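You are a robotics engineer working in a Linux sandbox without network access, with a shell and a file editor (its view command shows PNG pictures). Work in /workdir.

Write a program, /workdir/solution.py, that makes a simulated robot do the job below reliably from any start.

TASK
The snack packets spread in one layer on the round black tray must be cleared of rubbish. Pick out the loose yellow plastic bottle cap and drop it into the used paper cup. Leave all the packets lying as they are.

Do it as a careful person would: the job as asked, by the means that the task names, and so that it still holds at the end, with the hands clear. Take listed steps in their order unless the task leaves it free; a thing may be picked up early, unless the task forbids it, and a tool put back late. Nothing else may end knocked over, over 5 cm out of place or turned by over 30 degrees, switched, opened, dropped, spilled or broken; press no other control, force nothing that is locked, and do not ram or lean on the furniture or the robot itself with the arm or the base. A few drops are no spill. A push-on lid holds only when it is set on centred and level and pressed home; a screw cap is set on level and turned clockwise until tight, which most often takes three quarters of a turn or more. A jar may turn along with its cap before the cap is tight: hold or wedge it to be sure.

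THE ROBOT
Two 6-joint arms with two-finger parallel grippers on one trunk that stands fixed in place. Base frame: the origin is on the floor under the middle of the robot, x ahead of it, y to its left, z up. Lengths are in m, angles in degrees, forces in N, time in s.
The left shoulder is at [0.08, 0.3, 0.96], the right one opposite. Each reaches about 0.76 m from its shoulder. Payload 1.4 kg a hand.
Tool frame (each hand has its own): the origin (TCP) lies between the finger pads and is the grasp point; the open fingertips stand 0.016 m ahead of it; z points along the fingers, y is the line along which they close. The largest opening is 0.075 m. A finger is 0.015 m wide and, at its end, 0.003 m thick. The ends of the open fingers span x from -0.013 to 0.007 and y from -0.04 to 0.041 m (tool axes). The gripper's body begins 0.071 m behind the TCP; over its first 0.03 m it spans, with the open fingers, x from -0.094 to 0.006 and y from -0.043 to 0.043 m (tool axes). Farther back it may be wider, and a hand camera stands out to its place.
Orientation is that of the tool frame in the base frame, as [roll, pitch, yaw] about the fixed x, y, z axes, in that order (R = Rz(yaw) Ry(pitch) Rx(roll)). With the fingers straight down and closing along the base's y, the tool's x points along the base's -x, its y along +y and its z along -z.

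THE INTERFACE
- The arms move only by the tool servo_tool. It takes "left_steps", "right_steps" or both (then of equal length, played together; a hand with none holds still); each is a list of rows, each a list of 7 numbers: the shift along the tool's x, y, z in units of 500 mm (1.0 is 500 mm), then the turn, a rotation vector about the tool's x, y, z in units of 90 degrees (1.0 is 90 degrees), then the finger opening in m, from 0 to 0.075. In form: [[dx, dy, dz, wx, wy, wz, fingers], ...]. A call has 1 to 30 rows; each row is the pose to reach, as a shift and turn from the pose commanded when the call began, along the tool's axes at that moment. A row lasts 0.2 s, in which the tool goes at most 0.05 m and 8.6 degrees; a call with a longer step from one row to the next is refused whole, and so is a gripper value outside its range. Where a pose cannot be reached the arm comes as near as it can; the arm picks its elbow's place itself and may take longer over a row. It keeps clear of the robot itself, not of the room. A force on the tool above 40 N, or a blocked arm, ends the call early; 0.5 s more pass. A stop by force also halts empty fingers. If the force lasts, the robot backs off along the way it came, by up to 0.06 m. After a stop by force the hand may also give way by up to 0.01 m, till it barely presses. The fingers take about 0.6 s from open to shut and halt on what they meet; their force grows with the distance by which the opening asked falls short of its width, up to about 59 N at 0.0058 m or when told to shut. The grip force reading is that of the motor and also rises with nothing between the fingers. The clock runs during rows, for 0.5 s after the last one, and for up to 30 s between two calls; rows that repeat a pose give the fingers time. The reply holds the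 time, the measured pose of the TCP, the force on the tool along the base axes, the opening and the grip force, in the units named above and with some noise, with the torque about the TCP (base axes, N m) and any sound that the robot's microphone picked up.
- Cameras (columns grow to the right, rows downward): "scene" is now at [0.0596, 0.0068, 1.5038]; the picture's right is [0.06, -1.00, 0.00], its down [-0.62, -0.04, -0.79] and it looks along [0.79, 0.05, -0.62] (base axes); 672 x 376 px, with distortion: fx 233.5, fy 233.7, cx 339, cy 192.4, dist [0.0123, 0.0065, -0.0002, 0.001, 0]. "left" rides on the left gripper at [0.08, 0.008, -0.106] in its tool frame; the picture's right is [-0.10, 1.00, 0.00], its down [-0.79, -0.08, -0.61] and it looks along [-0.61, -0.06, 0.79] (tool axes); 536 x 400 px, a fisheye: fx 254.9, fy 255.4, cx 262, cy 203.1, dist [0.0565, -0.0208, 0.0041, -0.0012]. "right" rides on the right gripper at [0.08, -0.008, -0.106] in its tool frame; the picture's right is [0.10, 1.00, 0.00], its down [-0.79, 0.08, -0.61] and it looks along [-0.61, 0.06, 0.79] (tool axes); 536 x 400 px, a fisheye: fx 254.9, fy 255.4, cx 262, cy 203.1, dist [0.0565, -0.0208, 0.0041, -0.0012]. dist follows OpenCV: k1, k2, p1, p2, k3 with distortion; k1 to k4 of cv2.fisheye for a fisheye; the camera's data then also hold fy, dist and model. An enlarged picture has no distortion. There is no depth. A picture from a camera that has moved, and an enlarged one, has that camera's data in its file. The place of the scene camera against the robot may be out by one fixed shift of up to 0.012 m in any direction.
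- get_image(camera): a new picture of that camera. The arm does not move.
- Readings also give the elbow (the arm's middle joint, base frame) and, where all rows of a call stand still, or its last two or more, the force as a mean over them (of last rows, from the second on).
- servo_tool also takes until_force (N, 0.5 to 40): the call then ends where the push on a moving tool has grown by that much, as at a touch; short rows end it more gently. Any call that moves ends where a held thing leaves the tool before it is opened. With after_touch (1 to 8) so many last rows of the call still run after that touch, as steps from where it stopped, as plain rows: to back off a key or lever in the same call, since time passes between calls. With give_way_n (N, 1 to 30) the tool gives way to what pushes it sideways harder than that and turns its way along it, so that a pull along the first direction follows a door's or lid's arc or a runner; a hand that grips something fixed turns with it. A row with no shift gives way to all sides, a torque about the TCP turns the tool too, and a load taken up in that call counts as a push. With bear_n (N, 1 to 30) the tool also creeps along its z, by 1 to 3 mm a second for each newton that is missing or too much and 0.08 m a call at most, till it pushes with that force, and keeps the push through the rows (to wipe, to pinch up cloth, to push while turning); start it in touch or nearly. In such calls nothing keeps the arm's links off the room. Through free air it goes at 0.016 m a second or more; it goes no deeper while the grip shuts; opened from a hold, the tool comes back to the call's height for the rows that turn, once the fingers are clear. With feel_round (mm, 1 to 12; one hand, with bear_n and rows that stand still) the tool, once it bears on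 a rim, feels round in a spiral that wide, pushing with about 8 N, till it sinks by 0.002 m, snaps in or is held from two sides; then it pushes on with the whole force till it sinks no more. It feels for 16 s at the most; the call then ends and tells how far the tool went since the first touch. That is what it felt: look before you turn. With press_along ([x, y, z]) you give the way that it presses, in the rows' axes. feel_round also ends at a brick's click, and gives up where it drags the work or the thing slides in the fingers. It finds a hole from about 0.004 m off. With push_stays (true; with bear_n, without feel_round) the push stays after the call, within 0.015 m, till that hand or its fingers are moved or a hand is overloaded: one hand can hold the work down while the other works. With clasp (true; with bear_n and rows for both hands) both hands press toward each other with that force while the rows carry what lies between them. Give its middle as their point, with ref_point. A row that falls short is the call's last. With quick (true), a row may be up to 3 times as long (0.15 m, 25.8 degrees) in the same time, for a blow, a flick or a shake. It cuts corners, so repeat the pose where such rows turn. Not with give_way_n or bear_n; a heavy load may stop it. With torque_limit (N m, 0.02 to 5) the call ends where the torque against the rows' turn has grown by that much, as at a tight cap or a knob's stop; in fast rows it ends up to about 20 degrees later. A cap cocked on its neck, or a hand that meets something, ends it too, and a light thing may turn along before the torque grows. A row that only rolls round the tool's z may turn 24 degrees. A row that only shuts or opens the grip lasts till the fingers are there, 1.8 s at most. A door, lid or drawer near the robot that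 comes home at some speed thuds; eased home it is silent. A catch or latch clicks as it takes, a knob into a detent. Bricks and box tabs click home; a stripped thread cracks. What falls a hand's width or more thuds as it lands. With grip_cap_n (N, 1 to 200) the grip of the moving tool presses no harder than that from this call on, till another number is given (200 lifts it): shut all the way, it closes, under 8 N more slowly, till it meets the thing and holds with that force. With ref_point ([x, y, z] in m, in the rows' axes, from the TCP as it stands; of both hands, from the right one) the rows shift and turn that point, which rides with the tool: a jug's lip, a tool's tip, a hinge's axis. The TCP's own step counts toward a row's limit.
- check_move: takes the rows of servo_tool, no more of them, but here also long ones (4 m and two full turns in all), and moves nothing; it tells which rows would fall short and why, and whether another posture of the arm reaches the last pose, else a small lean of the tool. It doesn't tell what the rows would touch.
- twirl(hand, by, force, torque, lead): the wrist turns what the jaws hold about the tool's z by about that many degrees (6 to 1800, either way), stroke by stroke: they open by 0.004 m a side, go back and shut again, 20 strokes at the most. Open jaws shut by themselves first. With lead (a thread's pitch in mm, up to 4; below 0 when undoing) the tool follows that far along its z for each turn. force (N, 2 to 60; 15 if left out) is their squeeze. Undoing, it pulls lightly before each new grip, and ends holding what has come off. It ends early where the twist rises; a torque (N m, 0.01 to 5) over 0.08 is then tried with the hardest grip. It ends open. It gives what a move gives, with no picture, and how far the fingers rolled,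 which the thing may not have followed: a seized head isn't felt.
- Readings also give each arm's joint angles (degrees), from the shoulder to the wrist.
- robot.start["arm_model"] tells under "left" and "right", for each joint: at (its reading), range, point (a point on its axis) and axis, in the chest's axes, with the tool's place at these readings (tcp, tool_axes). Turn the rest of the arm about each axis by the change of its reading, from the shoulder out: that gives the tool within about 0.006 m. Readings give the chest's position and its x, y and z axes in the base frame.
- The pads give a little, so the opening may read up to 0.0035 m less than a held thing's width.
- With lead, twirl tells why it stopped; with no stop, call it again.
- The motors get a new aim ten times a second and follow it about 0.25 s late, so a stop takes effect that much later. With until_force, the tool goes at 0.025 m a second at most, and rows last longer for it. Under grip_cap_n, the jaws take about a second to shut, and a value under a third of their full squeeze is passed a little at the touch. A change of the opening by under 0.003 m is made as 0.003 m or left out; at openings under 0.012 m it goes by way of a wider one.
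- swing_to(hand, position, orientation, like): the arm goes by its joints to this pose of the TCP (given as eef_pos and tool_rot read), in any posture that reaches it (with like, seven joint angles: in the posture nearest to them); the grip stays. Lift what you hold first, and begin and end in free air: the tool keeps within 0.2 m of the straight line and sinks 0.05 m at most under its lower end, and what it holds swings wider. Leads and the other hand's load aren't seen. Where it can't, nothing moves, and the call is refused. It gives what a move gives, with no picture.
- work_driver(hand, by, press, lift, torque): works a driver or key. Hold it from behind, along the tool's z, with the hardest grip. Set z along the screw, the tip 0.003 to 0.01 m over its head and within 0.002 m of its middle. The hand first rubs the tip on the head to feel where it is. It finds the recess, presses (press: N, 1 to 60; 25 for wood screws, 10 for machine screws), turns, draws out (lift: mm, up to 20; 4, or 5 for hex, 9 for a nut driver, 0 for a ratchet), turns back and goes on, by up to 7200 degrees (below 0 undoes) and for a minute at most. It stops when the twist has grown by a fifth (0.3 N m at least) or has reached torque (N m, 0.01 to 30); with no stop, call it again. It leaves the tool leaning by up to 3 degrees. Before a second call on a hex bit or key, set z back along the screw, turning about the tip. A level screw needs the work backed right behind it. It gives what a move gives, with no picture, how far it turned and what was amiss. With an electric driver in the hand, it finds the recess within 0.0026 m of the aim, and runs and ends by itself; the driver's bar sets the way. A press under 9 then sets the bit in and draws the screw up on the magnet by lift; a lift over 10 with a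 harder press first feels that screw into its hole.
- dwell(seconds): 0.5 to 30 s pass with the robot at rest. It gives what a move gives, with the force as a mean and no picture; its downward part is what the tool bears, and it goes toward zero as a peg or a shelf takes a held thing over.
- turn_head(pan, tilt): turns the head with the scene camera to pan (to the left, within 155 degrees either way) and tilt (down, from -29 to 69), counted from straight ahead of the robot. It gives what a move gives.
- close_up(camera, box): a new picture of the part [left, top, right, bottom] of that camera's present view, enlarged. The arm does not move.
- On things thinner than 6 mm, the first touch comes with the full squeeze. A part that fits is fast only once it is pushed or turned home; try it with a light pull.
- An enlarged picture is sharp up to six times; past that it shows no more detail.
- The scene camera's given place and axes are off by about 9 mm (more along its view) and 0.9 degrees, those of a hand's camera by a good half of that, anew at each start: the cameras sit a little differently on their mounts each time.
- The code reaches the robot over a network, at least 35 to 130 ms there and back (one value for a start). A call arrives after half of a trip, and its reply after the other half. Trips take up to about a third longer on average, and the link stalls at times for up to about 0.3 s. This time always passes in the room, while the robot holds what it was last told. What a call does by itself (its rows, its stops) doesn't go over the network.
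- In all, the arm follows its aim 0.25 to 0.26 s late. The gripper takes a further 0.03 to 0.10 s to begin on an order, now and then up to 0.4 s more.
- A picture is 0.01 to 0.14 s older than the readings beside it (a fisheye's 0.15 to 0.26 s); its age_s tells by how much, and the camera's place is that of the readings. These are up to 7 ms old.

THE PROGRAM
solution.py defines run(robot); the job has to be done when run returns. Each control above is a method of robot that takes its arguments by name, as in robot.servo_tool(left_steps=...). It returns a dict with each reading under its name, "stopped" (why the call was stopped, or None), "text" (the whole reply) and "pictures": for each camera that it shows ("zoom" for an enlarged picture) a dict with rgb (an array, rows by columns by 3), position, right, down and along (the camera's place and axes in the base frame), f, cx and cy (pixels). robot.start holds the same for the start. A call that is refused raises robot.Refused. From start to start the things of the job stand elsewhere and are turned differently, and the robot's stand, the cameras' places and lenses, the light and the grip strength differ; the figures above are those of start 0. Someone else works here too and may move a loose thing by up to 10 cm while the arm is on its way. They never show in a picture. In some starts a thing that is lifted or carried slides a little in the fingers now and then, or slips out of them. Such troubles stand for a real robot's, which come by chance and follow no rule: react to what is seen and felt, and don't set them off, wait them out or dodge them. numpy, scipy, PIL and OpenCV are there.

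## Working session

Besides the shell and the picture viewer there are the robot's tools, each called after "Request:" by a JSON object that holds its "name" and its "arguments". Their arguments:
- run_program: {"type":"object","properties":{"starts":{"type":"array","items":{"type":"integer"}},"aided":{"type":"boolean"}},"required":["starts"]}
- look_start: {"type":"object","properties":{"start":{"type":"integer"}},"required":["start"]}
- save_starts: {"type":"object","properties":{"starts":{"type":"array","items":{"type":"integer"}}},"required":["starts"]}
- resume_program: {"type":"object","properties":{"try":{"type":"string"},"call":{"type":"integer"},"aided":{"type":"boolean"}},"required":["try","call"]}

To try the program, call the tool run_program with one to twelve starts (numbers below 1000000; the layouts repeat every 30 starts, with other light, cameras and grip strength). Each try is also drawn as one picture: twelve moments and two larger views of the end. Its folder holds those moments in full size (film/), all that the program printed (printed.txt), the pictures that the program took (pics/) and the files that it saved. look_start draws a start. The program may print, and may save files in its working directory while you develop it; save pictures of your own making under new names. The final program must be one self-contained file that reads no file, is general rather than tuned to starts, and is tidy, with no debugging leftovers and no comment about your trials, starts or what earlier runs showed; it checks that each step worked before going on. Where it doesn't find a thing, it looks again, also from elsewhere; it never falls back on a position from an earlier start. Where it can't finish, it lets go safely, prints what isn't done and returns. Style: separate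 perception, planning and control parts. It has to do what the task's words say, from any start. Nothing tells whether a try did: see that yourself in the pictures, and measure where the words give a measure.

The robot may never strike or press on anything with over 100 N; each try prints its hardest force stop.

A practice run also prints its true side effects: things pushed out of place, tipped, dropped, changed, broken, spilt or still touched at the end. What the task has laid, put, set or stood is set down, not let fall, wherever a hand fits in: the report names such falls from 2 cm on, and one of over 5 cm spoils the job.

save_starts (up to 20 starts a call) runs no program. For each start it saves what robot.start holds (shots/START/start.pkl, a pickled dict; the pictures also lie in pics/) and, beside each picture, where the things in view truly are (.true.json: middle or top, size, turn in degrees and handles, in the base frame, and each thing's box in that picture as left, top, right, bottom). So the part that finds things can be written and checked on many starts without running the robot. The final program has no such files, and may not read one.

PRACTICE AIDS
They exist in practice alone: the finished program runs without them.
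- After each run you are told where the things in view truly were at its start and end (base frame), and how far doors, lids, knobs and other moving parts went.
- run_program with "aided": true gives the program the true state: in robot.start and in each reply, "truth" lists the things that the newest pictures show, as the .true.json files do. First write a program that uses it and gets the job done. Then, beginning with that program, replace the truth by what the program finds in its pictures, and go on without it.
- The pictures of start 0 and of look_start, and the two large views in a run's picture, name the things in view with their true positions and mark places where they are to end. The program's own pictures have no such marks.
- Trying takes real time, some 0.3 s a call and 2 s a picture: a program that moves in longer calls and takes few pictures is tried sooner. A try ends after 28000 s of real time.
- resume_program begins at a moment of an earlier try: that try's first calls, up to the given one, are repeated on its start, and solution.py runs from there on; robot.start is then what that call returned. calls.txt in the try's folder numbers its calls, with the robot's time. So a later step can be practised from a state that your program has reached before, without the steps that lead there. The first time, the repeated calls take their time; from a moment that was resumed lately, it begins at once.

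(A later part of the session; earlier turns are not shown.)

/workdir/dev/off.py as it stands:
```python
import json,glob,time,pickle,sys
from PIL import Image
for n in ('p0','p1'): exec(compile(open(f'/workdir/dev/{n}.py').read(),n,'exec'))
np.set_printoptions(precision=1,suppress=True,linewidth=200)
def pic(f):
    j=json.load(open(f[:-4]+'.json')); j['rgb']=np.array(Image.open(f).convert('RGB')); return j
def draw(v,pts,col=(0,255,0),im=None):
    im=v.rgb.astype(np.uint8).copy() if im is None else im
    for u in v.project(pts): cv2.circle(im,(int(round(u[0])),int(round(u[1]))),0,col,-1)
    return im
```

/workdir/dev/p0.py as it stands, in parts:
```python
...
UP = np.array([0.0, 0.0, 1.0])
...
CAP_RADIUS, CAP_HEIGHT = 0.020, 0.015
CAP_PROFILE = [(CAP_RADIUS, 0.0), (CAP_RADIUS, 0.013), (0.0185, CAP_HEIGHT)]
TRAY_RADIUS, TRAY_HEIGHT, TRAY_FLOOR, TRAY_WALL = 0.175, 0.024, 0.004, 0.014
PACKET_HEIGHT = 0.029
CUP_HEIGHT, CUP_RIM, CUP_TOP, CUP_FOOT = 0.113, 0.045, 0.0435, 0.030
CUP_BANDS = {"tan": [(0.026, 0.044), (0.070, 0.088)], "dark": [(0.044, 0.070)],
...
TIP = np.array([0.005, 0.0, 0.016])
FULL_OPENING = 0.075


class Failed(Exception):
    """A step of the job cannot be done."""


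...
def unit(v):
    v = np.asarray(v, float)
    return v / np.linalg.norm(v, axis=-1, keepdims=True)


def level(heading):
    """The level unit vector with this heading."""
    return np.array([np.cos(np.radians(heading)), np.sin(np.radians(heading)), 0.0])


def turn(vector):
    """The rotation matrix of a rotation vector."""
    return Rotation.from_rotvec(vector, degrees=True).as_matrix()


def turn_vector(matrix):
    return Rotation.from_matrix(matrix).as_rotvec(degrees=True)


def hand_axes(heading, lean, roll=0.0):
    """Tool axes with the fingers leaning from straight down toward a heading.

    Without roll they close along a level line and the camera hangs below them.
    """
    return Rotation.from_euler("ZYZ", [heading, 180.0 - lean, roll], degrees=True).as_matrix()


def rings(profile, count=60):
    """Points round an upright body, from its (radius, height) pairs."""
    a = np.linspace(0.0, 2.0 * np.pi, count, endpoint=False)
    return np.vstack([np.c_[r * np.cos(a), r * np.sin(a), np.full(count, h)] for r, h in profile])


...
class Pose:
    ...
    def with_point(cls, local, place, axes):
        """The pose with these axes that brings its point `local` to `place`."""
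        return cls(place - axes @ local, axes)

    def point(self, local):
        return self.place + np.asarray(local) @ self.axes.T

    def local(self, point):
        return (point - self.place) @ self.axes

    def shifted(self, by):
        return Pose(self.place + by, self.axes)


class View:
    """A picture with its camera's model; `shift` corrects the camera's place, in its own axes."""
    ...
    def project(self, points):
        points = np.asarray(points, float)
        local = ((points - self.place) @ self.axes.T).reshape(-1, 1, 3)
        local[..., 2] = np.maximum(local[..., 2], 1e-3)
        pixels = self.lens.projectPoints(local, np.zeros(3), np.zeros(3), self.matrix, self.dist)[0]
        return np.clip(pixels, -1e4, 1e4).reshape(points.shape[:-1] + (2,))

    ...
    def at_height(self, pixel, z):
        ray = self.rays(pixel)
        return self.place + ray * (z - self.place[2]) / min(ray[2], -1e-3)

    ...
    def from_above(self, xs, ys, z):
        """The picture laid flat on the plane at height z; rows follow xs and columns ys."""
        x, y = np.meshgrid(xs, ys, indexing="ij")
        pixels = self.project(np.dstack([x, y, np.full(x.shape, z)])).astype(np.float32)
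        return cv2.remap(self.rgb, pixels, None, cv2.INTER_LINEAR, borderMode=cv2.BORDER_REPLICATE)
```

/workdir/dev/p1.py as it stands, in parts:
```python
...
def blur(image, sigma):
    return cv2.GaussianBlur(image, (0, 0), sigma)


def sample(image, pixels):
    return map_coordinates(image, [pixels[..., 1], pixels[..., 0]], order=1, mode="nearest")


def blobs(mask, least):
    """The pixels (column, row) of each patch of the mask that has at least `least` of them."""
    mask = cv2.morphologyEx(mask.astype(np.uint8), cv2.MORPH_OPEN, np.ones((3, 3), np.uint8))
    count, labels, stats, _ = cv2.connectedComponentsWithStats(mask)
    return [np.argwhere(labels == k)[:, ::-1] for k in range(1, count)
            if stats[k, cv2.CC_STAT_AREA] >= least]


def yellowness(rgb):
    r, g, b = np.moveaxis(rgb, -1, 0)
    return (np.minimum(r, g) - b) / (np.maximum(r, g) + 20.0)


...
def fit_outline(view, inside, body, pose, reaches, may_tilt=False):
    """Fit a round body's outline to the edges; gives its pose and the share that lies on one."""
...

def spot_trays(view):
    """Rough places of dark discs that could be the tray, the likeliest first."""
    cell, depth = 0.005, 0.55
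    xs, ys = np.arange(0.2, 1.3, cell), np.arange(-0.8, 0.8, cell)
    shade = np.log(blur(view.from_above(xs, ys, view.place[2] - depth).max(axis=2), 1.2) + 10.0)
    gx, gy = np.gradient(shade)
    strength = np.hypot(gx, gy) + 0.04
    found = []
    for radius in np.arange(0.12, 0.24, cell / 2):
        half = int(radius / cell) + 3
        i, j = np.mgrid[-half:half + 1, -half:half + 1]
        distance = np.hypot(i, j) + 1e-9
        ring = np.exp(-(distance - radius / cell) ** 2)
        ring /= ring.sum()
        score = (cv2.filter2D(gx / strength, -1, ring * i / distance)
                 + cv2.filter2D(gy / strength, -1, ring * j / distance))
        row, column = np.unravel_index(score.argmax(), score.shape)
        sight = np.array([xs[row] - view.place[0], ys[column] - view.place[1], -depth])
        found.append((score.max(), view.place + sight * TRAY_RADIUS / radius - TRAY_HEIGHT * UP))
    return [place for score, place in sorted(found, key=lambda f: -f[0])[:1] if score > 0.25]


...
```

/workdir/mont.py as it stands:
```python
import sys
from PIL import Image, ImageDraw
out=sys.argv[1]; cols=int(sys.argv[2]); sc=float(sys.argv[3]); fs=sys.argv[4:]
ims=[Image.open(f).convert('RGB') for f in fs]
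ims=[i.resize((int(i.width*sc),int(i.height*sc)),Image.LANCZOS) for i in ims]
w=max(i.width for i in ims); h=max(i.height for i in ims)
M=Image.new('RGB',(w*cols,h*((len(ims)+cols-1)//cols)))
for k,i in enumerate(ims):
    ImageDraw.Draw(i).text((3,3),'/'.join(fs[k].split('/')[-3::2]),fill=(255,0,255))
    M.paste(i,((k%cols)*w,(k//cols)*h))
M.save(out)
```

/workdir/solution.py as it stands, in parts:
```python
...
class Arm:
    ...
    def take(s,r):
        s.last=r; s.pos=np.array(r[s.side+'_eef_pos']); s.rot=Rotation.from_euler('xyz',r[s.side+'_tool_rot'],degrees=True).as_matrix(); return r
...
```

View /workdir/pics/m.png

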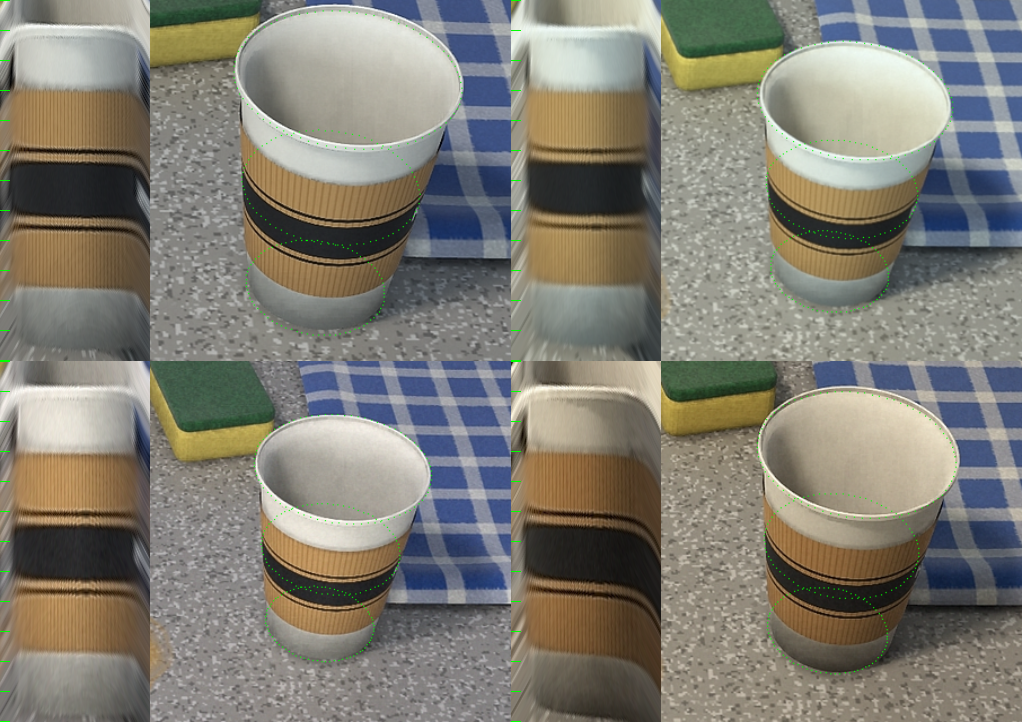

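```bash
cd /workdir; python3 - <<'E'
import re
s=open('dev/p0.py').read()
a=s.index('CUP_HEIGHT, CUP_RIM'); b=s.index('class Failed')
s=s[:a]+'''CUP_HEIGHT, CUP_RIM, CUP_TOP, CUP_FOOT = 0.113, 0.045, 0.0425, 0.029
CUP_SLEEVE, CUP_STRIPE = (0.024, 0.0895), (0.046, 0.067)

# The hand, in its tool frame. TIP lies midway between the fingers' lower front corners.
TIP = np.array([0.005, 0.0, 0.016])
FULL_OPENING = 0.075


'''+s[b:]
open('dev/p0.py','w').write(s)
s=open('dev/p1.py').read()
s=s[:s.index('def spot_trays')]+'''def ring_scores(flat, radius):
    """How well a dark disc of this radius, in cells, fits at each cell of a flattened picture."""
    gx, gy = np.gradient(np.log(blur(flat.max(axis=2), 1.2) + 10.0))
    strength = np.hypot(gx, gy) + 0.04
    half = int(radius) + 3
    i, j = np.mgrid[-half:half + 1, -half:half + 1]
    distance = np.hypot(i, j) + 1e-9
    ring = np.exp(-(distance - radius) ** 2) * (i > -0.6 * distance)  # wall and shadow blur the near side
    ring /= ring.sum() * distance
    return cv2.filter2D(gx / strength, -1, ring * i) + cv2.filter2D(gy / strength, -1, ring * j)


def find_tray(view, heights, near=(0.75, 0.0), span=0.7, cell=0.005):
    """The tray's place, on the counter height among `heights` that suits its size, or None."""
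    middle = np.mean(heights) + TRAY_HEIGHT
    xs, ys = (centre + np.arange(-span, span, cell) for centre in near[:2])
    flat = view.from_above(xs, ys, middle)
    best, place = 0.3, None
    for height in heights:
        scale = (view.place[2] - height - TRAY_HEIGHT) / (view.place[2] - middle)
        scores = ring_scores(flat, TRAY_RADIUS / scale / cell)
        if scores.max() > best:
            row, column = np.unravel_index(scores.argmax(), scores.shape)
            rim = view.place + ([xs[row], ys[column], middle] - view.place) * scale
            best, place = scores.max(), rim - TRAY_HEIGHT * UP
    return place


def find_packets(view, tray, cap):
    """The outlines, as polygons in x and y, of the packets on the tray."""
    cell = 0.002
    xs, ys = (centre + np.arange(-TRAY_RADIUS, TRAY_RADIUS, cell) for centre in tray[:2])
    z = tray[2] + TRAY_FLOOR + PACKET_HEIGHT / 2
    flat = view.from_above(xs, ys, z)
    x, y = np.meshgrid(xs, ys, indexing="ij")
    spot = view.at_height(view.project(cap + CAP_HEIGHT / 2 * UP), z)
    free = ((np.hypot(x - tray[0], y - tray[1]) < TRAY_RADIUS - TRAY_WALL)
            & (np.hypot(x - spot[0], y - spot[1]) > CAP_RADIUS + 0.009))
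    bright = flat.max(axis=2)
    coloured = (bright - flat.min(axis=2)) / (bright + 20.0) > 0.3
    mask = free & (coloured | (bright > 1.6 * np.median(bright[free]) + 40.0))
    return [cv2.convexHull(np.float32(np.c_[xs[cells[:, 1]], ys[cells[:, 0]]]))[:, 0]
            for cells in blobs(mask, 0.0008 / cell ** 2)]


def find_cap(view, near, radius, axes=None):
    """The pose of the cap, a plain yellow disc within `radius` of a place, or None.

    Its size in the picture gives its distance. It is taken to lie flat unless
    `axes` gives a guess at its tilt, which is then fitted too.
    """
    yellow = yellowness(blur(view.rgb, 1.0))
    body = rings(CAP_PROFILE)
    middle = CAP_HEIGHT / 2 * UP
    core = np.vstack([middle + (body - middle) * part for part in (0.2, 0.5, 0.8)])
    distance = np.linalg.norm(near - view.place)
    least = 0.5 * (view.f * CAP_RADIUS / (distance + radius)) ** 2
    best, cap = 0.0, None
    for threshold in (0.22, 0.32, 0.42, 0.5, 0.57, 0.64):
        for pixels in blobs(yellow > threshold, least):
            hull = cv2.convexHull(pixels.astype(np.float32))
            sight = view.rays(pixels.mean(axis=0))
            width = np.ptp(view.rays(hull[:, 0]) @ unit(np.cross(sight, UP)))
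            place = view.place + sight * 2.0 * CAP_RADIUS / width
            if (len(pixels) < 0.6 * cv2.contourArea(hull)
                    or np.linalg.norm(place - near) > radius + 0.15 * distance):
                continue
            reach = int(np.clip(0.12 * width * view.f, 3, 20))
            guess = Pose.with_point(middle, place, np.eye(3) if axes is None else axes)
            pose, share = fit_outline(view, yellow, body, guess, (reach, reach // 2 + 2, 3),
                                      may_tilt=axes is not None)
            tint = sample(yellow, view.project(pose.point(core)))
            score = share + np.median(tint)
            if (share > 0.55 and np.median(tint) > 0.33 and np.percentile(tint, 15) > 0.15
                    and np.linalg.norm(pose.place - near) < radius and score > best):
                best, cap = score, pose
    return cap


def tanness(rgb):
    """From -1 to 1: how much each pixel looks like the cup's card sleeve."""
    r, g, b = np.moveaxis(rgb, -1, 0)
    warmth = (r - b) / (r + 20.0)
    hue = (g - b) / np.maximum(r - b, 1.0)
    return np.clip(np.minimum(warmth - 0.3, 0.27 - np.abs(hue - 0.54)) / 0.06, -1.0, 1.0)


def cup_bands(origin, rays):
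    """Which rays, in the cup's own frame, meet its sleeve, its dark stripe and its white top."""
    slope = (CUP_TOP - CUP_FOOT) / CUP_HEIGHT
    radius = CUP_FOOT + slope * origin[2]
    a = rays[:, 0] ** 2 + rays[:, 1] ** 2 - (slope * rays[:, 2]) ** 2
    b = rays[:, :2] @ origin[:2] - radius * slope * rays[:, 2]
    root = b * b - a * (origin[:2] @ origin[:2] - radius ** 2)
    distance = (-b - np.sqrt(np.maximum(root, 0.0))) / np.maximum(a, 1e-9)
    z = np.where((root > 0.0) & (distance > 0.0), origin[2] + distance * rays[:, 2], -1.0)
    stripe = (z > CUP_STRIPE[0]) & (z < CUP_STRIPE[1])
    sleeve = (z > CUP_SLEEVE[0]) & (z < CUP_SLEEVE[1]) & ~stripe
    return sleeve, stripe, (z > CUP_SLEEVE[1]) & (z < CUP_HEIGHT)


def fit_cup(view, guess, spans):
    """Slide the cup's model over the picture within `spans`; gives its place and the match, 0 to 1."""
    size = view.f * CUP_HEIGHT / np.linalg.norm(guess + CUP_HEIGHT / 2 * UP - view.place)
    stride = int(np.clip(size / 40, 1, 6))
    pixels = np.mgrid[0:view.width:stride, 0:view.height:stride].reshape(2, -1).T
    pixels = pixels[np.linalg.norm(pixels - view.project(guess + CUP_HEIGHT / 2 * UP), axis=1) < size]
    if len(pixels) < 50:
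        return guess, 0.0
    colours = blur(view.rgb, 0.4 * stride)[pixels[:, 1], pixels[:, 0]]
    rays, tan, light = view.rays(pixels), tanness(colours), colours.mean(axis=1)
    spans = np.asarray(spans)

    def bands(x):
        return cup_bands(view.place - guess - x * spans, rays)

    def cost(x):
        return -tan[bands(x)[0]].sum()

    start = np.array(min(product(*(np.linspace(-1, 1, 7) if s else [0.0] for s in spans)), key=cost))
    x = minimize(cost, start, method="Nelder-Mead", options={
        "initial_simplex": np.vstack([start - 0.08, start + 0.25 * np.eye(3)]), "maxfev": 250}).x
    sleeve, stripe, top = bands(x)
    if sleeve.sum() < 30 or top.sum() < 10:
        return guess, 0.0
    match = np.mean(tan[sleeve] > 0) * np.mean((tan[top] < 0) & (light[top] > 0.7 * np.median(light[sleeve])))
    if stripe.sum() > 0.2 * sleeve.sum():
        match *= min(1.0, 1.5 * np.mean(light[stripe] < 0.7 * np.median(light[sleeve])))
    return guess + x * spans, match


def find_cup(view, counter):
    """The place of the paper cup on a counter of this height, seen from above, or None."""
    guesses = []
    for pixels in blobs(tanness(blur(view.rgb, 0.8)) > 0.0, 1e-4 * view.f ** 2):
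        guess = view.at_height(pixels.mean(axis=0), counter + CUP_HEIGHT / 2) - CUP_HEIGHT / 2 * UP
        if 0.35 < guess[0] < 1.2 and abs(guess[1]) < 0.9:
            guesses.append(guess)
    fits = [fit_cup(view, guess, (0.04, 0.03, 0.0)) for guess in guesses]
    place, match = max(fits, key=lambda fit: fit[1], default=(None, 0.0))
    return place if match > 0.5 else None


def find_camera_shift(pictures, openings, hand):
    """How far a hand's camera is from its stated place, from two pictures of the fingers.

    The hand stands still and only the opening differs, so what is darker in one
    picture than in the other is a finger. Gives None if the tips are not clear.
    """
    views = [View(picture) for picture in pictures]
    greys = [blur(view.rgb.mean(axis=2), 1.0) + 5.0 for view in views]
    tips, seen = [], []
    for view, own, other, opening in zip(views, greys, greys[::-1], openings):
        ends = [pixels[pixels[:, 1] <= pixels[:, 1].min() + 2].mean(axis=0) - (0.0, 1.5)
                for pixels in blobs(own / other < 0.65 * np.median(own / other), 300)]
        if len(ends) < 2:
            return None
        for side in (-1, 1):
            tips.append(hand.point(TIP + (0.0, side * (opening / 2 + TIP_OUTSET), 0.0)))
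            expected = view.project(tips[-1])
            seen.append(min(ends, key=lambda end: np.linalg.norm(end - expected)))
    tips, view = np.array(tips), views[0]
    fit = least_squares(lambda x: (view.project(tips - x @ view.axes / 1000.0) - seen).ravel(), np.zeros(3))
    print("shift", fit.x.round(1), fit.fun.round(1))  #DBG
    return fit.x / 1000.0 if np.abs(fit.fun).max() < 0.007 * view.f else None


'''
open('dev/p1.py','w').write(s)
E
sed -i 's/^FULL_OPENING = 0.075/TIP_OUTSET = 0.003\nFULL_OPENING = 0.075/' dev/p0.py
cat > dev/p2.py <<'E'
# ------------------------------------------------------------------ planning

class Reach:
    """What poses an arm can take, from the lengths and ranges of its model."""

    def __init__(self, start, side):
        model = start["arm_model"][side]
        points = np.array(model["point"]) + start["chest position"]
        axis = np.array(model["axis"][5])
        wrist = points[5] + axis * ((points[6] - points[5]) @ axis)
        upper, fore = points[3] - points[1], points[4] - points[3]
        self.base = np.r_[points[0, :2], points[1, 2]]
        self.outset = np.linalg.norm(points[1] - self.base)
        self.upper, self.fore = np.linalg.norm(upper), np.linalg.norm(fore)
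        self.link = np.linalg.norm(wrist - points[4])
        self.wrist = np.array(model["tool_axes"]) @ (wrist - model["tcp"] - start["chest position"])
        self.straight = model["at"][3] - np.degrees(np.arccos(unit(upper) @ unit(fore)))
        self.half_ranges = np.ptp(model["range"], axis=1)[4:] / 2

    def heading(self, place):
        return np.degrees(np.arctan2(place[1] - self.base[1], place[0] - self.base[0]))

    def allows(self, pose, slack=0.003):
        """Whether the pose leaves this much of the arm's length spare, and the wrist free."""
        wrist = pose.point(self.wrist)
        out = level(self.heading(wrist))
        across = np.array([-out[1], out[0], 0.0])
        swerve = pose.axes[:, 2] @ across
        link = unit(pose.axes[:, 2] - across * swerve)
        span = wrist - self.link * link - self.base - self.outset * out
        length = np.linalg.norm(span)
        if not 0.15 < length <= self.upper + self.fore - slack:
            return False
        bend = np.arccos((length ** 2 - self.upper ** 2 - self.fore ** 2) / (2 * self.upper * self.fore))
        fore = np.arctan2(span @ out, span[2]) + np.arcsin(self.upper * np.sin(bend) / length)
        pitch = np.degrees(np.arctan2(link @ out, link[2]) % (2 * np.pi) - fore) - self.straight
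        under = out * link[2] - UP * (link @ out)
        roll = np.degrees(np.arctan2(under @ pose.axes[:, 1], under @ pose.axes[:, 0]))
        return bool(np.all(np.abs([pitch, np.degrees(np.arcsin(swerve)), roll]) < self.half_ranges - 2.0))

    def drawn_in(self, pose, slack=0.0005):
        """The pose, or the nearest one toward the shoulder that the arm can take."""
        out = level(self.heading(pose.place))
        for back in np.arange(0.0, 0.15, 0.001):
            if self.allows(pose.shifted(-back * out), slack):
                return pose.shifted(-back * out)
        return pose


@dataclass
class Surroundings:
    """What the hand has to keep clear of."""
    tray: np.ndarray
    packets: list
    cup: np.ndarray

    def gaps(self, points):
        """Each point's distance from the tray's rim, the packets and the cup; below 0 inside."""
        def from_prism(beside, top):
            above = points[:, 2] - top
            outside = np.hypot(np.maximum(beside, 0.0), np.maximum(above, 0.0))
            return outside + np.minimum(np.maximum(beside, above), 0.0)

        radial = np.linalg.norm(points[:, :2] - self.tray[:2], axis=1)
        gaps = [from_prism(np.abs(radial - TRAY_RADIUS + TRAY_WALL / 2) - TRAY_WALL / 2,
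                           self.tray[2] + TRAY_HEIGHT),
                from_prism(np.linalg.norm(points[:, :2] - self.cup[:2], axis=1) - CUP_RIM,
                           self.cup[2] + CUP_HEIGHT)]
        for polygon in self.packets:
            beside = np.array([-cv2.pointPolygonTest(polygon, (x, y), True) for x, y, _ in points])
            gaps.append(from_prism(beside, self.tray[2] + TRAY_FLOOR + PACKET_HEIGHT))
        return np.min(gaps, axis=0)


def finger_points(opening):
    """Points on the outsides of the fingers, in the tool frame."""
    shape = [(0.005, 0.003, 0.016), (-0.006, 0.003, 0.016), (0.007, 0.008, 0.0), (-0.013, 0.008, 0.0),
             (0.007, 0.013, -0.02), (0.007, 0.02, -0.045), (0.006, 0.03, -0.07)]
    return np.array([(x, side * (opening / 2 + y), z) for x, y, z in shape for side in (-1, 1)])


@dataclass
class Grasp:
    pose: Pose
    opening: float
    merit: float


def plan_grasp(reach, camera, cap, around):
    """The steepest clear grasp across the cap that the arm reaches, or None.

    `camera` is the middle of the hand camera's housing in the tool frame. A small
    tilt of the cap is the error of the arm's readings, and is undone for clearance.
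    """
    error = cap.axes if np.linalg.norm(turn_vector(cap.axes)) < 8.0 else np.eye(3)
    best = None
    for swerve in (0, -10, 10, -20, 20, -35, 35, -50, 50, -70, 70, -90, 90):
        heading = reach.heading(cap.place) + swerve
        tips = cap.point(0.002 * level(heading) + TIP_CLEARANCE * UP)
        poses = (Pose.with_point(TIP, tips, cap.axes @ hand_axes(heading, lean))
                 for lean in np.arange(25.0, 60.0, 0.5))
        pose = next((pose for pose in poses if reach.allows(pose)), None)
        if pose is None:
            continue
        real = Pose.with_point(TIP, tips, error.T @ pose.axes)
        housing = real.point(camera)
        room = min(around.gaps(housing[None])[0], housing[2] - around.tray[2] - TRAY_FLOOR) - CAMERA_RADIUS
        if swerve == 0: print("  lean", np.degrees(np.arccos(-real.axes[2, 2])).round(1), "room", round(room * 1000, 1))  #DBG
        if room < 0.0:
            continue
        for opening in (0.066, 0.058, 0.051):
            gap = around.gaps(real.point(finger_points(opening))).min()
            merit = (2.0 * min(gap, 0.006) + 0.5 * min(room, 0.015) + 0.3 * opening - 1e-4 * abs(swerve))
            if best is None or merit > best.merit:
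                best = Grasp(pose, opening, merit)
    return best


def above(reach, pose, height):
    """The pose on the way down to a grasp at this height; the way slants, to stay within reach."""
    return reach.drawn_in(pose.shifted(height * (UP - 0.5 * level(reach.heading(pose.place)))), 0.002)


def plan_view(reach, place):
    """A pose high over a place from which the hand's camera sees it."""
    heading = reach.heading(place)
    pose = Pose(place + 0.12 * UP - 0.06 * level(heading), hand_axes(heading, 42.0))
    return reach.drawn_in(pose, 0.004)


def plan_drop(reach, held, cup, height):
    """The steepest pose that puts the point `held` (tool frame) this high over the cup, or None."""
    heading = reach.heading(cup)
    for short, lean in product((0.0, 0.004, 0.008), np.arange(45.0, 108.0, 1.0)):
        place = cup + (CUP_HEIGHT + height) * UP - short * level(heading)
        pose = Pose.with_point(held, place, hand_axes(heading, lean))
        if reach.allows(pose):
            return pose
    return None


def plan_line(reach, start, goal, stride):
    """Poses along the straight way to the goal, a row's length apart and all within reach."""
    shift, rotation = goal.place - start.place, turn_vector(goal.axes @ start.axes.T)
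    count = int(max(1, np.ceil(np.linalg.norm(shift) / stride), np.ceil(np.linalg.norm(rotation) / 5.0)))
    return [reach.drawn_in(Pose(start.place + shift * part, turn(rotation * part) @ start.axes))
            for part in np.arange(1, count + 1) / count]


E
sed -i 's/^FULL_OPENING = 0.075/TIP_CLEARANCE = 0.002\nCAMERA_RADIUS = 0.015\nFULL_OPENING = 0.075\nGRIP_FORCE = 15.0/' dev/p0.py
cat > dev/p3.py <<'E'
# ------------------------------------------------------------------- control

class Camera:
    """Takes whole and enlarged pictures; `shift` is the known error of its place."""

    def __init__(self, robot, name):
        self.robot, self.name = robot, name
        self.picture = robot.start["pictures"][name]
        self.shift = np.zeros(3)

    def look(self):
        self.picture = self.robot.get_image(camera=self.name)["pictures"][self.name]
        return View(self.picture, self.shift)

    def enlarged(self, points):
        """The picture of the part of the last whole view that holds these points."""
        view = View(self.picture, self.shift)
        pixels, size = view.project(points), np.array([view.width, view.height])
        half = size * np.clip((np.ptp(pixels, axis=0) / size).max(), 1 / 6, 0.9) / 2
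        middle = np.clip((pixels.min(axis=0) + pixels.max(axis=0)) / 2, half, size - half)
        box = [int(edge) for edge in np.r_[middle - half, middle + half]]
        return self.robot.close_up(camera=self.name, box=box)["pictures"]["zoom"]

    def look_at(self, place, radius, height):
        """An enlarged view of an upright cylinder that stands at a place."""
        return View(self.enlarged(place + rings([(radius, 0.0), (radius, height)], 12)), self.shift)


class Interrupted(Failed):
    """A step was cut short, and may be tried again."""


class Arm:
    """One arm: `aim` is the pose last commanded and `pose` the one read."""

    def __init__(self, robot, side):
        self.robot, self.side = robot, side
        self.reach = Reach(robot.start, side)
        self.camera = Camera(robot, side)
        self.read(robot.start)
        self.aim = self.home = self.pose
        self.fingers = FULL_OPENING
        self.raised = False
        view = View(self.camera.picture)
        self.lens = Pose(self.pose.local(view.place), self.pose.axes.T @ view.axes.T)

    @property
    def housing(self):
        """The middle of the camera's housing in the tool frame."""
        return self.lens.point(self.camera.shift - (0.0, 0.0, 0.013))

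    def read(self, reply):
        axes = Rotation.from_euler("xyz", reply[f"{self.side}_tool_rot"], degrees=True).as_matrix()
        self.pose = Pose(np.array(reply[f"{self.side}_eef_pos"]), axes)
        self.opening = reply[f"{self.side}_opening"]
        self.joints = reply[f"{self.side}_joint angles"]

    def play(self, poses, **options):
        """Send the hand through these poses, one to a row."""
        for first in range(0, len(poses), 30):
            batch = poses[first:first + 30]
            rows = [np.r_[self.aim.local(pose.place) / 0.5, turn_vector(self.aim.axes.T @ pose.axes) / 90.0,
                          self.fingers].tolist() for pose in batch]
            reply = self.robot.servo_tool(**{f"{self.side}_steps": rows}, **options)
            self.read(reply)
            self.aim = self.pose if reply["stopped"] else batch[-1]
            if reply["stopped"]:
                raise Interrupted(f"the {self.side} arm was stopped: {reply['stopped']}")

    def move(self, goal, stride=0.025):
        poses = plan_line(self.reach, self.aim, goal, stride)
        self.play(poses + poses[-1:])

    def settle(self, goal, tolerance=0.0015):
        """Move to the goal, then lead the soft joints on until the reading agrees with it."""
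        self.move(goal, 0.012)
        for _ in range(6):
            miss = goal.place - self.pose.place
            if np.linalg.norm(miss) < tolerance or np.linalg.norm(self.aim.place + miss - goal.place) > 0.025:
                break
            self.move(Pose(self.aim.place + miss, goal.axes @ self.pose.axes.T @ self.aim.axes), 0.012)
        print("  settle", _, ((self.pose.place - goal.place) * 1000).round(1), ((self.aim.place - goal.place) * 1000).round(1))  #DBG

    def swing(self, goal):
        """Go to a pose in free air; this also fixes `aim` exactly, whatever went before."""
        angles = Rotation.from_matrix(goal.axes).as_euler("xyz", degrees=True)
        reply = self.robot.swing_to(hand=self.side, position=goal.place.tolist(),
                                    orientation=angles.tolist(), like=self.joints)
        self.read(reply)
        self.aim = self.pose if reply["stopped"] else goal

    def set_fingers(self, opening):
        self.fingers = opening
        self.play([self.aim] * 4, grip_cap_n=GRIP_FORCE)

    def holds_cap(self):
        return self.fingers == 0.0 and 1.5 * CAP_RADIUS < self.opening < 2.3 * CAP_RADIUS

    def stand_by(self):
        """Wait high up and near the body, out of the head camera's way."""
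        rest = Pose(self.reach.base + (0.38, 0.0, 0.17), hand_axes(0.0, 60.0))
        if not self.raised:
            self.move(self.aim.shifted(0.1 * UP), 0.04)
        self.move(rest, 0.035)
        self.swing(rest)
        if not self.raised:
            self.raised = True
            self.calibrate_camera()

    def calibrate_camera(self):
        for lean in (60.0, 75.0, 45.0):
            self.move(Pose(self.aim.place, hand_axes(0.0, lean)))
            self.camera.look()
            pictures, openings = [], []
            for opening in (0.03, FULL_OPENING):
                self.set_fingers(opening)
                pictures.append(self.camera.enlarged(self.pose.point([TIP - (0, 0.06, 0), TIP + (0, 0.06, 0)])))
                openings.append(self.opening)
            shift = find_camera_shift(pictures, openings, self.pose)
            if shift is not None:
                self.camera.shift = shift
                return
        raise Failed(f"the {self.side} hand's camera does not show its fingertips")


E
cat > dev/p4.py <<'E'
# ------------------------------------------------------------------- the job

class Job:
    def __init__(self, robot):
        self.robot = robot
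        self.head = Camera(robot, "scene")
        self.arms = [Arm(robot, side) for side in ("left", "right")]

    def do(self):
        self.robot.turn_head(pan=0, tilt=42)
        tray = find_tray(self.head.look(), np.arange(0.7, 1.1, 0.008))
        view = self.head.look_at(tray, TRAY_RADIUS + 0.03, TRAY_HEIGHT)
        cap = find_cap(view, tray, TRAY_RADIUS + 0.05)
        tray = find_tray(view, [cap.place[2] - TRAY_FLOOR], tray, 0.26, 0.002)
        packets = find_packets(view, tray, cap.place)
        cup = find_cup(self.head.look_at(tray, 0.5, 0.0), tray[2])
        print("scene", tray, cap.place, cup, len(packets))
        around = Surroundings(tray, packets, cup)
        arm = self.arms[0]
        arm.stand_by()
        arm.move(plan_view(arm.reach, cap.place))
        seen = self.see_cap(arm, cap.place, 0.15)
        again = find_cap(self.head.look_at(tray, TRAY_RADIUS + 0.03, TRAY_HEIGHT), tray, TRAY_RADIUS + 0.05)
        if again is not None:
            cap.place = view.at_height(view.project(again.place), cap.place[2])
        bias = seen.place - cap.place
        print("bias", bias * 1000)
        self.head.shift = view.axes @ bias
        around = Surroundings(tray + bias, [np.float32(p + bias[:2]) for p in packets], cup + bias)
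        cap = seen
        for height in (0.06, 0.025, 0.0):
            grasp = plan_grasp(arm.reach, arm.housing, cap, around)
            arm.fingers = grasp.opening
            arm.settle(above(arm.reach, grasp.pose, height), 0.0015 + height / 5)
            cap = self.see_cap(arm, cap.place, 0.12) or cap
        arm.set_fingers(0.0)
        self.see_cap(arm, cap.place, 0.12)
        arm.move(above(arm.reach, grasp.pose, 0.06), 0.012)
        held = self.see_cap(arm, arm.pose.point(TIP), 0.05)
        held = arm.pose.local(held.point(CAP_HEIGHT / 2 * UP))
        print("held", held * 1000)
        cup = find_cup(self.head.look_at(around.cup, 0.17, CUP_HEIGHT), around.tray[2])
        print("cup", cup)
        for back, height in ((0.06, 0.055), (0.0, 0.045), (0.0, 0.025)):
            pose = plan_drop(arm.reach, held, cup, height)
            arm.settle(pose.shifted(-back * level(arm.reach.heading(cup))), 0.004 + back / 4)
            cup, match = fit_cup(arm.camera.look(), cup, (0.03, 0.03, 0.02))
            print("cup", cup, match)
        arm.set_fingers(0.06)
        arm.camera.look()
        arm.move(arm.aim.shifted(0.04 * UP - 0.08 * level(arm.reach.heading(cup))))
        arm.stand_by()

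    def see_cap(self, arm, near, radius):
        cap = find_cap(arm.camera.look(), near, radius, np.eye(3))
        near = near if cap is None else cap.place
        cap = find_cap(arm.camera.look_at(near, 0.05, CAP_HEIGHT), near, 0.05, np.eye(3))
        print("cap", None if cap is None else (cap.place.round(4), turn_vector(cap.axes).round(1), (cap.local(arm.pose.point(TIP)) * 1000).round(1)))
        return cap


def run(robot):
    Job(robot).do()
E
cat > dev/wrap.py <<'E'


_run = run
class _Spy:
    def __init__(s, r): s._r = r
    def __getattr__(s, n):
        a = getattr(s._r, n)
        if n not in ("servo_tool", "swing_to", "dwell"): return a
        def f(**k):
            r = a(**k)
            side = k.get("hand") or ("left" if "left_steps" in k else "right")
            extra = [l for l in r["text"].split("\n") if not l.startswith(("left_", "right_", "chest", "head", "clock", "left joints", "right joints"))]
            lid = [(t["centre"], t.get("tilt")) for t in r.get("truth", []) if t["name"] == "lid"]
            print(f"    > {r['clock']} {side[0]}", r[side + "_eef_pos"], "F", r[side + "_wrist_force"], r[side + "_opening"], r[side + "_gripper_force"], r["stopped"] or "", extra or "", lid or "")
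            return r
        return f
def run(robot):
    import contextlib, traceback
    np.set_printoptions(precision=4, suppress=True, linewidth=200, legacy="1.25")
    with open("log.txt", "w") as f, contextlib.redirect_stdout(f):
        try: _run(_Spy(robot))
        except Exception: traceback.print_exc(file=f)
    print(open("log.txt").read().strip().split("\n")[-1][:200])
E
cat > build.sh <<'E'
cd /workdir
if [ "$1" = final ]; then cat dev/p[0-4].py | grep -v '#DBG' > solution.py; else cat dev/p[0-4].py $1 dev/wrap.py > solution.py; fi
python3 -c "import ast;ast.parse(open('solution.py').read())"
E
sed -i "s/('p0','p1')/('p0','p1','p2')/" dev/off.py
cat > dev/t1.py <<'E'
exec(open('/workdir/dev/off.py').read())
for s in range(20):
    v=View(pickle.load(open(f'shots/{s}/start.pkl','rb'))['pictures']['scene'])
    T={t['name']:np.array(t['centre']) for t in json.load(open(f'shots/{s}/pics/000_scene.true.json'))['things']}
    t0=time.time(); r=find_tray(v,np.arange(0.7,1.1,0.008)); c=find_cup(v,r[2]); print(s,(r-T['round tray']+0.012*UP)*1000,None if c is None else (c-T['used paper cup']+0.057*UP)*1000,round(time.time()-t0,1),end='; ')
print()
for s in (0,1,3,6):
    T={t['name']:np.array(t['centre']) for t in json.load(open(f'shots/{s}/pics/000_scene.true.json'))['things']}
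    cup=T['used paper cup']-0.057*UP; d=f'runs/003_start{s}/pics/'
    t0=time.time(); p,m=fit_cup(View(pic(d+'025_left.png')),cup+[0.01,0.02,0],(0.03,0.03,0.02)); print((p-cup)*1000,m,time.time()-t0,(find_cup(View(pic(d+'004_zoom.png')),0.91)-cup)*1000)
E
python3 dev/t1.py; sh build.sh
```

```text
0 [-26.4  20.6   6. ] [-16.9  22.8   6. ] 0.6; 1 [ 0.9  2.6 22. ] [-4.7 10.6 22. ] 0.7; 2 [-15.3  -0.2  14. ] [-15.4   4.5  14. ] 0.6; 3 [-15.3  18.4  14. ] [-13.2  22.5  14. ] 0.6; 4 [ -5.1 -12.4  38. ] [-13.7  -0.5  38. ] 0.6; 5 [ 2.1 12.7 14. ] [-0.3 15.7 14. ] 0.6; 6 [ 1.1  8.3 22. ] [ 2.7 10.5 22. ] 0.6; 7 [-12.6   4.9   6. ] [-12.   10.4   6. ] 0.6; 8 [-12.3  -2.   -2. ] [-3.9  5.7 -2. ] 0.6; 9 [-17.5  -2.4  -2. ] None 0.6; 10 [ -7.7 -22.1  -2. ] [  3.6 -13.4  -2. ] 0.6; 11 [ 2.4  5.  30. ] [-4.7 11.  30. ] 0.6; 12 [ 4.  5. 14.] [ 2.1  6.9 14. ] 0.7; 13 [-10.3   1.5   6. ] [0.8 7.3 6. ] 0.6; 14 [ -6.5 -21.8  -2. ] [ -0.6 -18.9  -2. ] 0.6; 15 [-21.4   6.1   6. ] [-22.2  13.4   6. ] 0.6; 16 [  2.5 -14.5  14. ] [  1.7 -12.1  14. ] 0.6; 17 [-25.8   0.9   6. ] [-17.9   2.2   6. ] 0.6; 18 [-11.6   5.    6. ] [-3.8 14.4  6. ] 0.6; 19 [-17.7  10.8   6. ] [-11.6  15.7   6. ] 0.6; 
[-1.   4.3  0.3] 0.9803063253963828 0.03936600685119629 [-12.3  19.8   0. ]
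[-3.2 -2.9 -7.6] 0.9740844273026432 0.031798601150512695 [24.1  0.4  0. ]
[8.2 5.4 4.2] 0.9148035771319067 0.031906843185424805 [-1.2 16.   0. ]
[ 2.  -3.4 -1.8] 0.9684591914569031 0.03378176689147949 [26.4  2.5  0. ]
```

Request:
{"name": "run_program", "arguments": {"starts": [0], "aided": true}}

```text
start 0: the program ran to its end; ended at 52 s after 50 calls; force stops 0; side effects: none; picture: runs/004_start0/film.png
truly, at the start (base frame, m): lid middle [0.69, 0.15, 0.921], turned 0.0 degrees; used paper cup middle [0.67, -0.15, 0.967], turned 0.0 degrees; peanut packet middle [0.691, 0.238, 0.928], turned 90.0 degrees; peanut packet middle [0.691, 0.045, 0.928], turned 90.0 degrees; bean packet middle [0.818, 0.172, 0.928], turned 1.0 degrees; tumbler middle [0.67, 0.45, 0.956], turned 0.0 degrees; kitchen scale tare button middle [0.614, 0.595, 0.929], slid to -0.0 (shut 0.0, open 0.002); round tray middle [0.733, 0.14, 0.922], turned 0.0 degrees; top counter drawer middle [0.775, 0.47, 0.778], slid to 0.0 (shut 0.0, open 0.475)
truly, at the end (base frame, m): used paper cup middle [0.671, -0.151, 0.967], turned -1.0 degrees; peanut packet middle [0.691, 0.238, 0.928], turned 90.0 degrees; peanut packet middle [0.691, 0.045, 0.928], turned 90.0 degrees; bean packet middle [0.818, 0.172, 0.928], turned 1.0 degrees; tumbler middle [0.67, 0.45, 0.956], turned 0.0 degrees; round tray middle [0.733, 0.14, 0.922], turned 0.0 degrees
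truly, parts that move: kitchen scale tare button slides from 0 (shut) to 2 (open) mm: -0 at the start, -0 to -0 on the way, -0 at the end; top counter drawer slides from 0 (shut) to 475 (open) mm: 0 at the start, 0 to 0 on the way, 0 at the end; second counter drawer slides from 0 (shut) to 475 (open) mm: 0 at the start, 0 to 0 on the way, 0 at the end
    > 52.0 l [0.4423, 0.2999, 1.1261] F [2.9, -1.1, 1.1] 0.0602 0.1   [([0.677, -0.157, 0.923], 1)]
```

```bash
cd /workdir; R=runs/004_start0; ls $R; cat $R/log.txt; ls $R/pics | grep png | tr '\n' ' '
```

```text
calls.txt
film
film.png
log.txt
pics
printed.txt
solution.py
scene [0.7172 0.1604 0.9118] [0.6787 0.1702 0.9158] [ 0.6571 -0.1293  0.9118] 3
    > 3.6 l [0.3974, 0.3008, 0.9795] F [-0.2, -0.7, -1.9] 0.0751 0.0   [([0.69, 0.15, 0.921], 0)]
    > 7.0 l [0.4412, 0.3006, 1.1284] F [2.3, 0.3, 1.7] 0.0751 0.1   [([0.69, 0.15, 0.921], 0)]
    > 7.8 l [0.4412, 0.3007, 1.1284] F [1.7, 1.2, 1.6] 0.0751 0.2   [([0.69, 0.15, 0.921], 0)]
    > 8.7 l [0.4412, 0.3007, 1.1284] F [2.0, 0.6, 2.5] 0.0751 0.0   [([0.69, 0.15, 0.921], 0)]
    > 12.8 l [0.4412, 0.3004, 1.1284] F [2.3, 0.8, 1.4] 0.0303 0.1   [([0.69, 0.15, 0.921], 0)]
    > 14.6 l [0.4412, 0.3004, 1.1284] F [1.7, 0.9, 2.0] 0.0748 0.1   [([0.69, 0.15, 0.921], 0)]
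shift [-1.9 -3.2 -2. ] [-3.2  0.4  3.  -0.6  1.6  1.  -1.4 -0.7]
    > 17.4 l [0.6206, 0.1843, 1.0419] F [-0.5, -0.1, 1.1] 0.0748 0.0   [([0.69, 0.15, 0.921], 0)]
cap (array([0.6836, 0.1508, 0.9123]), array([ 0.9,  1.8, -0. ]), array([-59.5,  33.8, 112.2]))
bias [  5.0713 -19.238   -3.469 ]
  lean 45.5 room 7.3
    > 20.0 l [0.6465, 0.1602, 0.9948] F [-5.9, 2.6, -1.9] 0.051 0.0   [([0.69, 0.15, 0.921], 0)]
  settle 0 [-2.5  2.3  5.6] [0. 0. 0.]
cap (array([0.6849, 0.1504, 0.9129]), array([0.6, 1.7, 0. ]), array([-32.8,  10.3,  65.9]))
  lean 45.5 room 6.6
    > 22.2 l [0.667, 0.1544, 0.9603] F [-12.3, 5.0, -2.7] 0.066 0.2   [([0.69, 0.15, 0.921], 0)]
  settle 0 [0.2 2.  5.8] [0. 0. 0.]
cap (array([0.6855, 0.1488, 0.9131]), array([ 0.5,  1.6, -0. ]), array([-11.3,   6.9,  32.2]))
  lean 46.0 room 5.4
    > 24.0 l [0.6765, 0.1502, 0.9338] F [-6.8, 2.7, -0.2] 0.066 0.1   [([0.69, 0.15, 0.921], 0)]
    > 25.0 l [0.683, 0.1481, 0.9287] F [-0.1, 0.0, 1.5] 0.066 0.0   [([0.69, 0.15, 0.921], 0)]
    > 25.9 l [0.6828, 0.147, 0.9282] F [6.1, -1.2, 1.0] 0.066 0.1   [([0.69, 0.15, 0.921], 0)]
    > 26.9 l [0.6775, 0.1484, 0.9287] F [3.1, -0.7, 2.1] 0.066 0.0   [([0.69, 0.15, 0.921], 0)]
    > 27.9 l [0.6777, 0.1483, 0.9287] F [1.6, 0.1, 0.5] 0.066 0.0   [([0.69, 0.15, 0.921], 0)]
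    > 28.8 l [0.6797, 0.1477, 0.9296] F [-1.4, -0.2, -0.4] 0.066 0.0   [([0.69, 0.15, 0.921], 0)]
  settle 5 [ 0.3 -0.3 -0.1] [-0.3 -2.2  0.4]
cap (array([0.6886, 0.149 , 0.913 ]), array([ 0.4,  1.4, -0. ]), array([-0.8, -0.2,  2. ]))
    > 32.3 l [0.6793, 0.1475, 0.933] F [0.5, 0.2, 0.6] 0.0394 15.5   [([0.69, 0.15, 0.922], 0)]
cap (array([0.6861, 0.1487, 0.9134]), array([0.6, 1.2, 0. ]), array([ 1.2, -0.1,  5. ]))
    > 34.6 l [0.652, 0.1568, 0.9785] F [2.1, -0.9, -1.2] 0.0394 13.7   [([0.663, 0.159, 0.963], 2)]
cap (array([0.6582, 0.1578, 0.9534]), array([-0.9, 10.1,  0. ]), array([-0.3, -0. , 10.4]))
held [ 7.2816 -0.0627 17.8695]
cup [ 0.6619 -0.1485  0.9083]
    > 40.6 l [0.5992, -0.0976, 1.0856] F [-7.7, 7.2, -1.9] 0.0394 13.3   [([0.611, -0.109, 1.083], 38)]
  settle 0 [-0.7  4.7  0.8] [0. 0. 0.]
cup [ 0.6702 -0.1478  0.9055] 0.9950853702531832
    > 42.7 l [0.6554, -0.1377, 1.0803] F [-5.8, 3.1, -0.6] 0.0394 14.1   [([0.667, -0.152, 1.077], 39)]
    > 43.7 l [0.6569, -0.1369, 1.0713] F [4.6, -3.6, 2.4] 0.0394 13.8   [([0.668, -0.151, 1.067], 38)]
  settle 1 [ 0.7  0.6 -0.7] [ 0.8  0.2 -8.3]
cup [ 0.67   -0.1444  0.9073] 0.9760237875980518
    > 44.8 l [0.6553, -0.136, 1.0577] F [0.1, -1.3, 0.5] 0.0394 13.3   [([0.667, -0.15, 1.053], 36)]
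  settle 0 [-1.1 -1.5  2.9] [0. 0. 0.]
cup [ 0.6689 -0.1433  0.9071] 0.9435311365875935
    > 46.4 l [0.6549, -0.1356, 1.0576] F [-2.5, 1.8, -0.1] 0.0602 0.0  ['heard: thud'] [([0.677, -0.157, 0.923], 1)]
    > 48.0 l [0.5921, -0.0893, 1.091] F [4.0, -3.8, 1.3] 0.0602 0.1   [([0.677, -0.157, 0.923], 1)]
    > 51.2 l [0.4425, 0.2997, 1.1258] F [-0.8, -0.3, -2.1] 0.0602 0.0   [([0.677, -0.157, 0.923], 1)]
    > 52.0 l [0.4423, 0.2999, 1.1261] F [2.9, -1.1, 1.1] 0.0602 0.1   [([0.677, -0.157, 0.923], 1)]
000_left.png 000_right.png 000_scene.png 002_scene.png 003_zoom.png 004_zoom.png 010_left.png 013_zoom.png 015_zoom.png 017_left.png 018_zoom.png 019_zoom.png 022_left.png 023_zoom.png 025_left.png 026_zoom.png 034_left.png 035_zoom.png 038_left.png 039_zoom.png 042_left.png 043_zoom.png 044_zoom.png 047_left.png 050_left.png 052_left.png 055_left.png 
```

```bash
cd /workdir; R=runs/004_start0/pics; python3 mont.py pics/m.png 4 0.65 $R/013_zoom.png $R/034_left.png $R/035_zoom.png $R/039_zoom.png $R/043_zoom.png $R/047_left.png $R/050_left.png $R/052_left.png
```

```text
(no output)
```

View /workdir/pics/m.png

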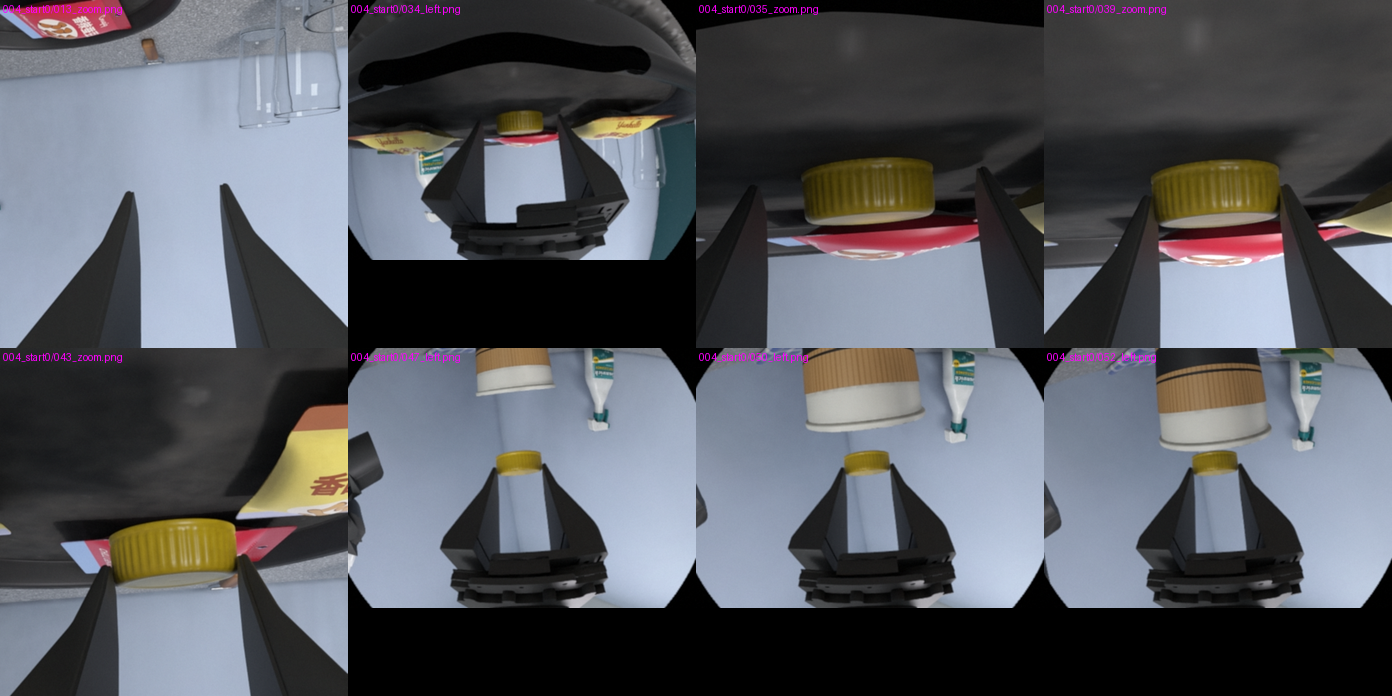

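```bash
cd /workdir; cat > dev/exp2.py <<'E'
def run(robot):
    robot = robot._r
    a = Arm(robot, "left")
    a.move(a.aim.shifted(0.1 * UP), 0.04); a.raised = True; a.stand_by()
    g = a.reach.drawn_in(Pose(np.array([0.69, 0.15, 0.99]), hand_axes(-13.5, 45.5)), 0.004)
    def err(tag): print(tag, ((a.pose.place - a.aim.place) * 1000).round(1), a.joints)
    for mode in ("dwell", "rows", "long", "slow"):
        a.move(above(a.reach, g, 0.07)); a.move(above(a.reach, g, 0.03)); err(mode + " pre")
        a.move(g, 0.003 if mode == "slow" else 0.012); err(mode + " 0")
        for k in range(5 if mode != "long" else 2):
            if mode == "dwell": a.read(robot.dwell(seconds=0.7))
            else: a.play([a.aim] * (12 if mode == "long" else 2))
            err("   ")
    for k in range(3):
        a.move(a.aim.shifted(-0.002 * UP)); err("down2")
    for k in range(3):
        a.move(a.aim.shifted(np.array([0, 0.002, 0]))); err("left2")
    a.set_fingers(0.0); err("shut")
    a.set_fingers(0.06); err("open")
E
sh build.sh dev/exp2.py
```

```text
(no output)
```

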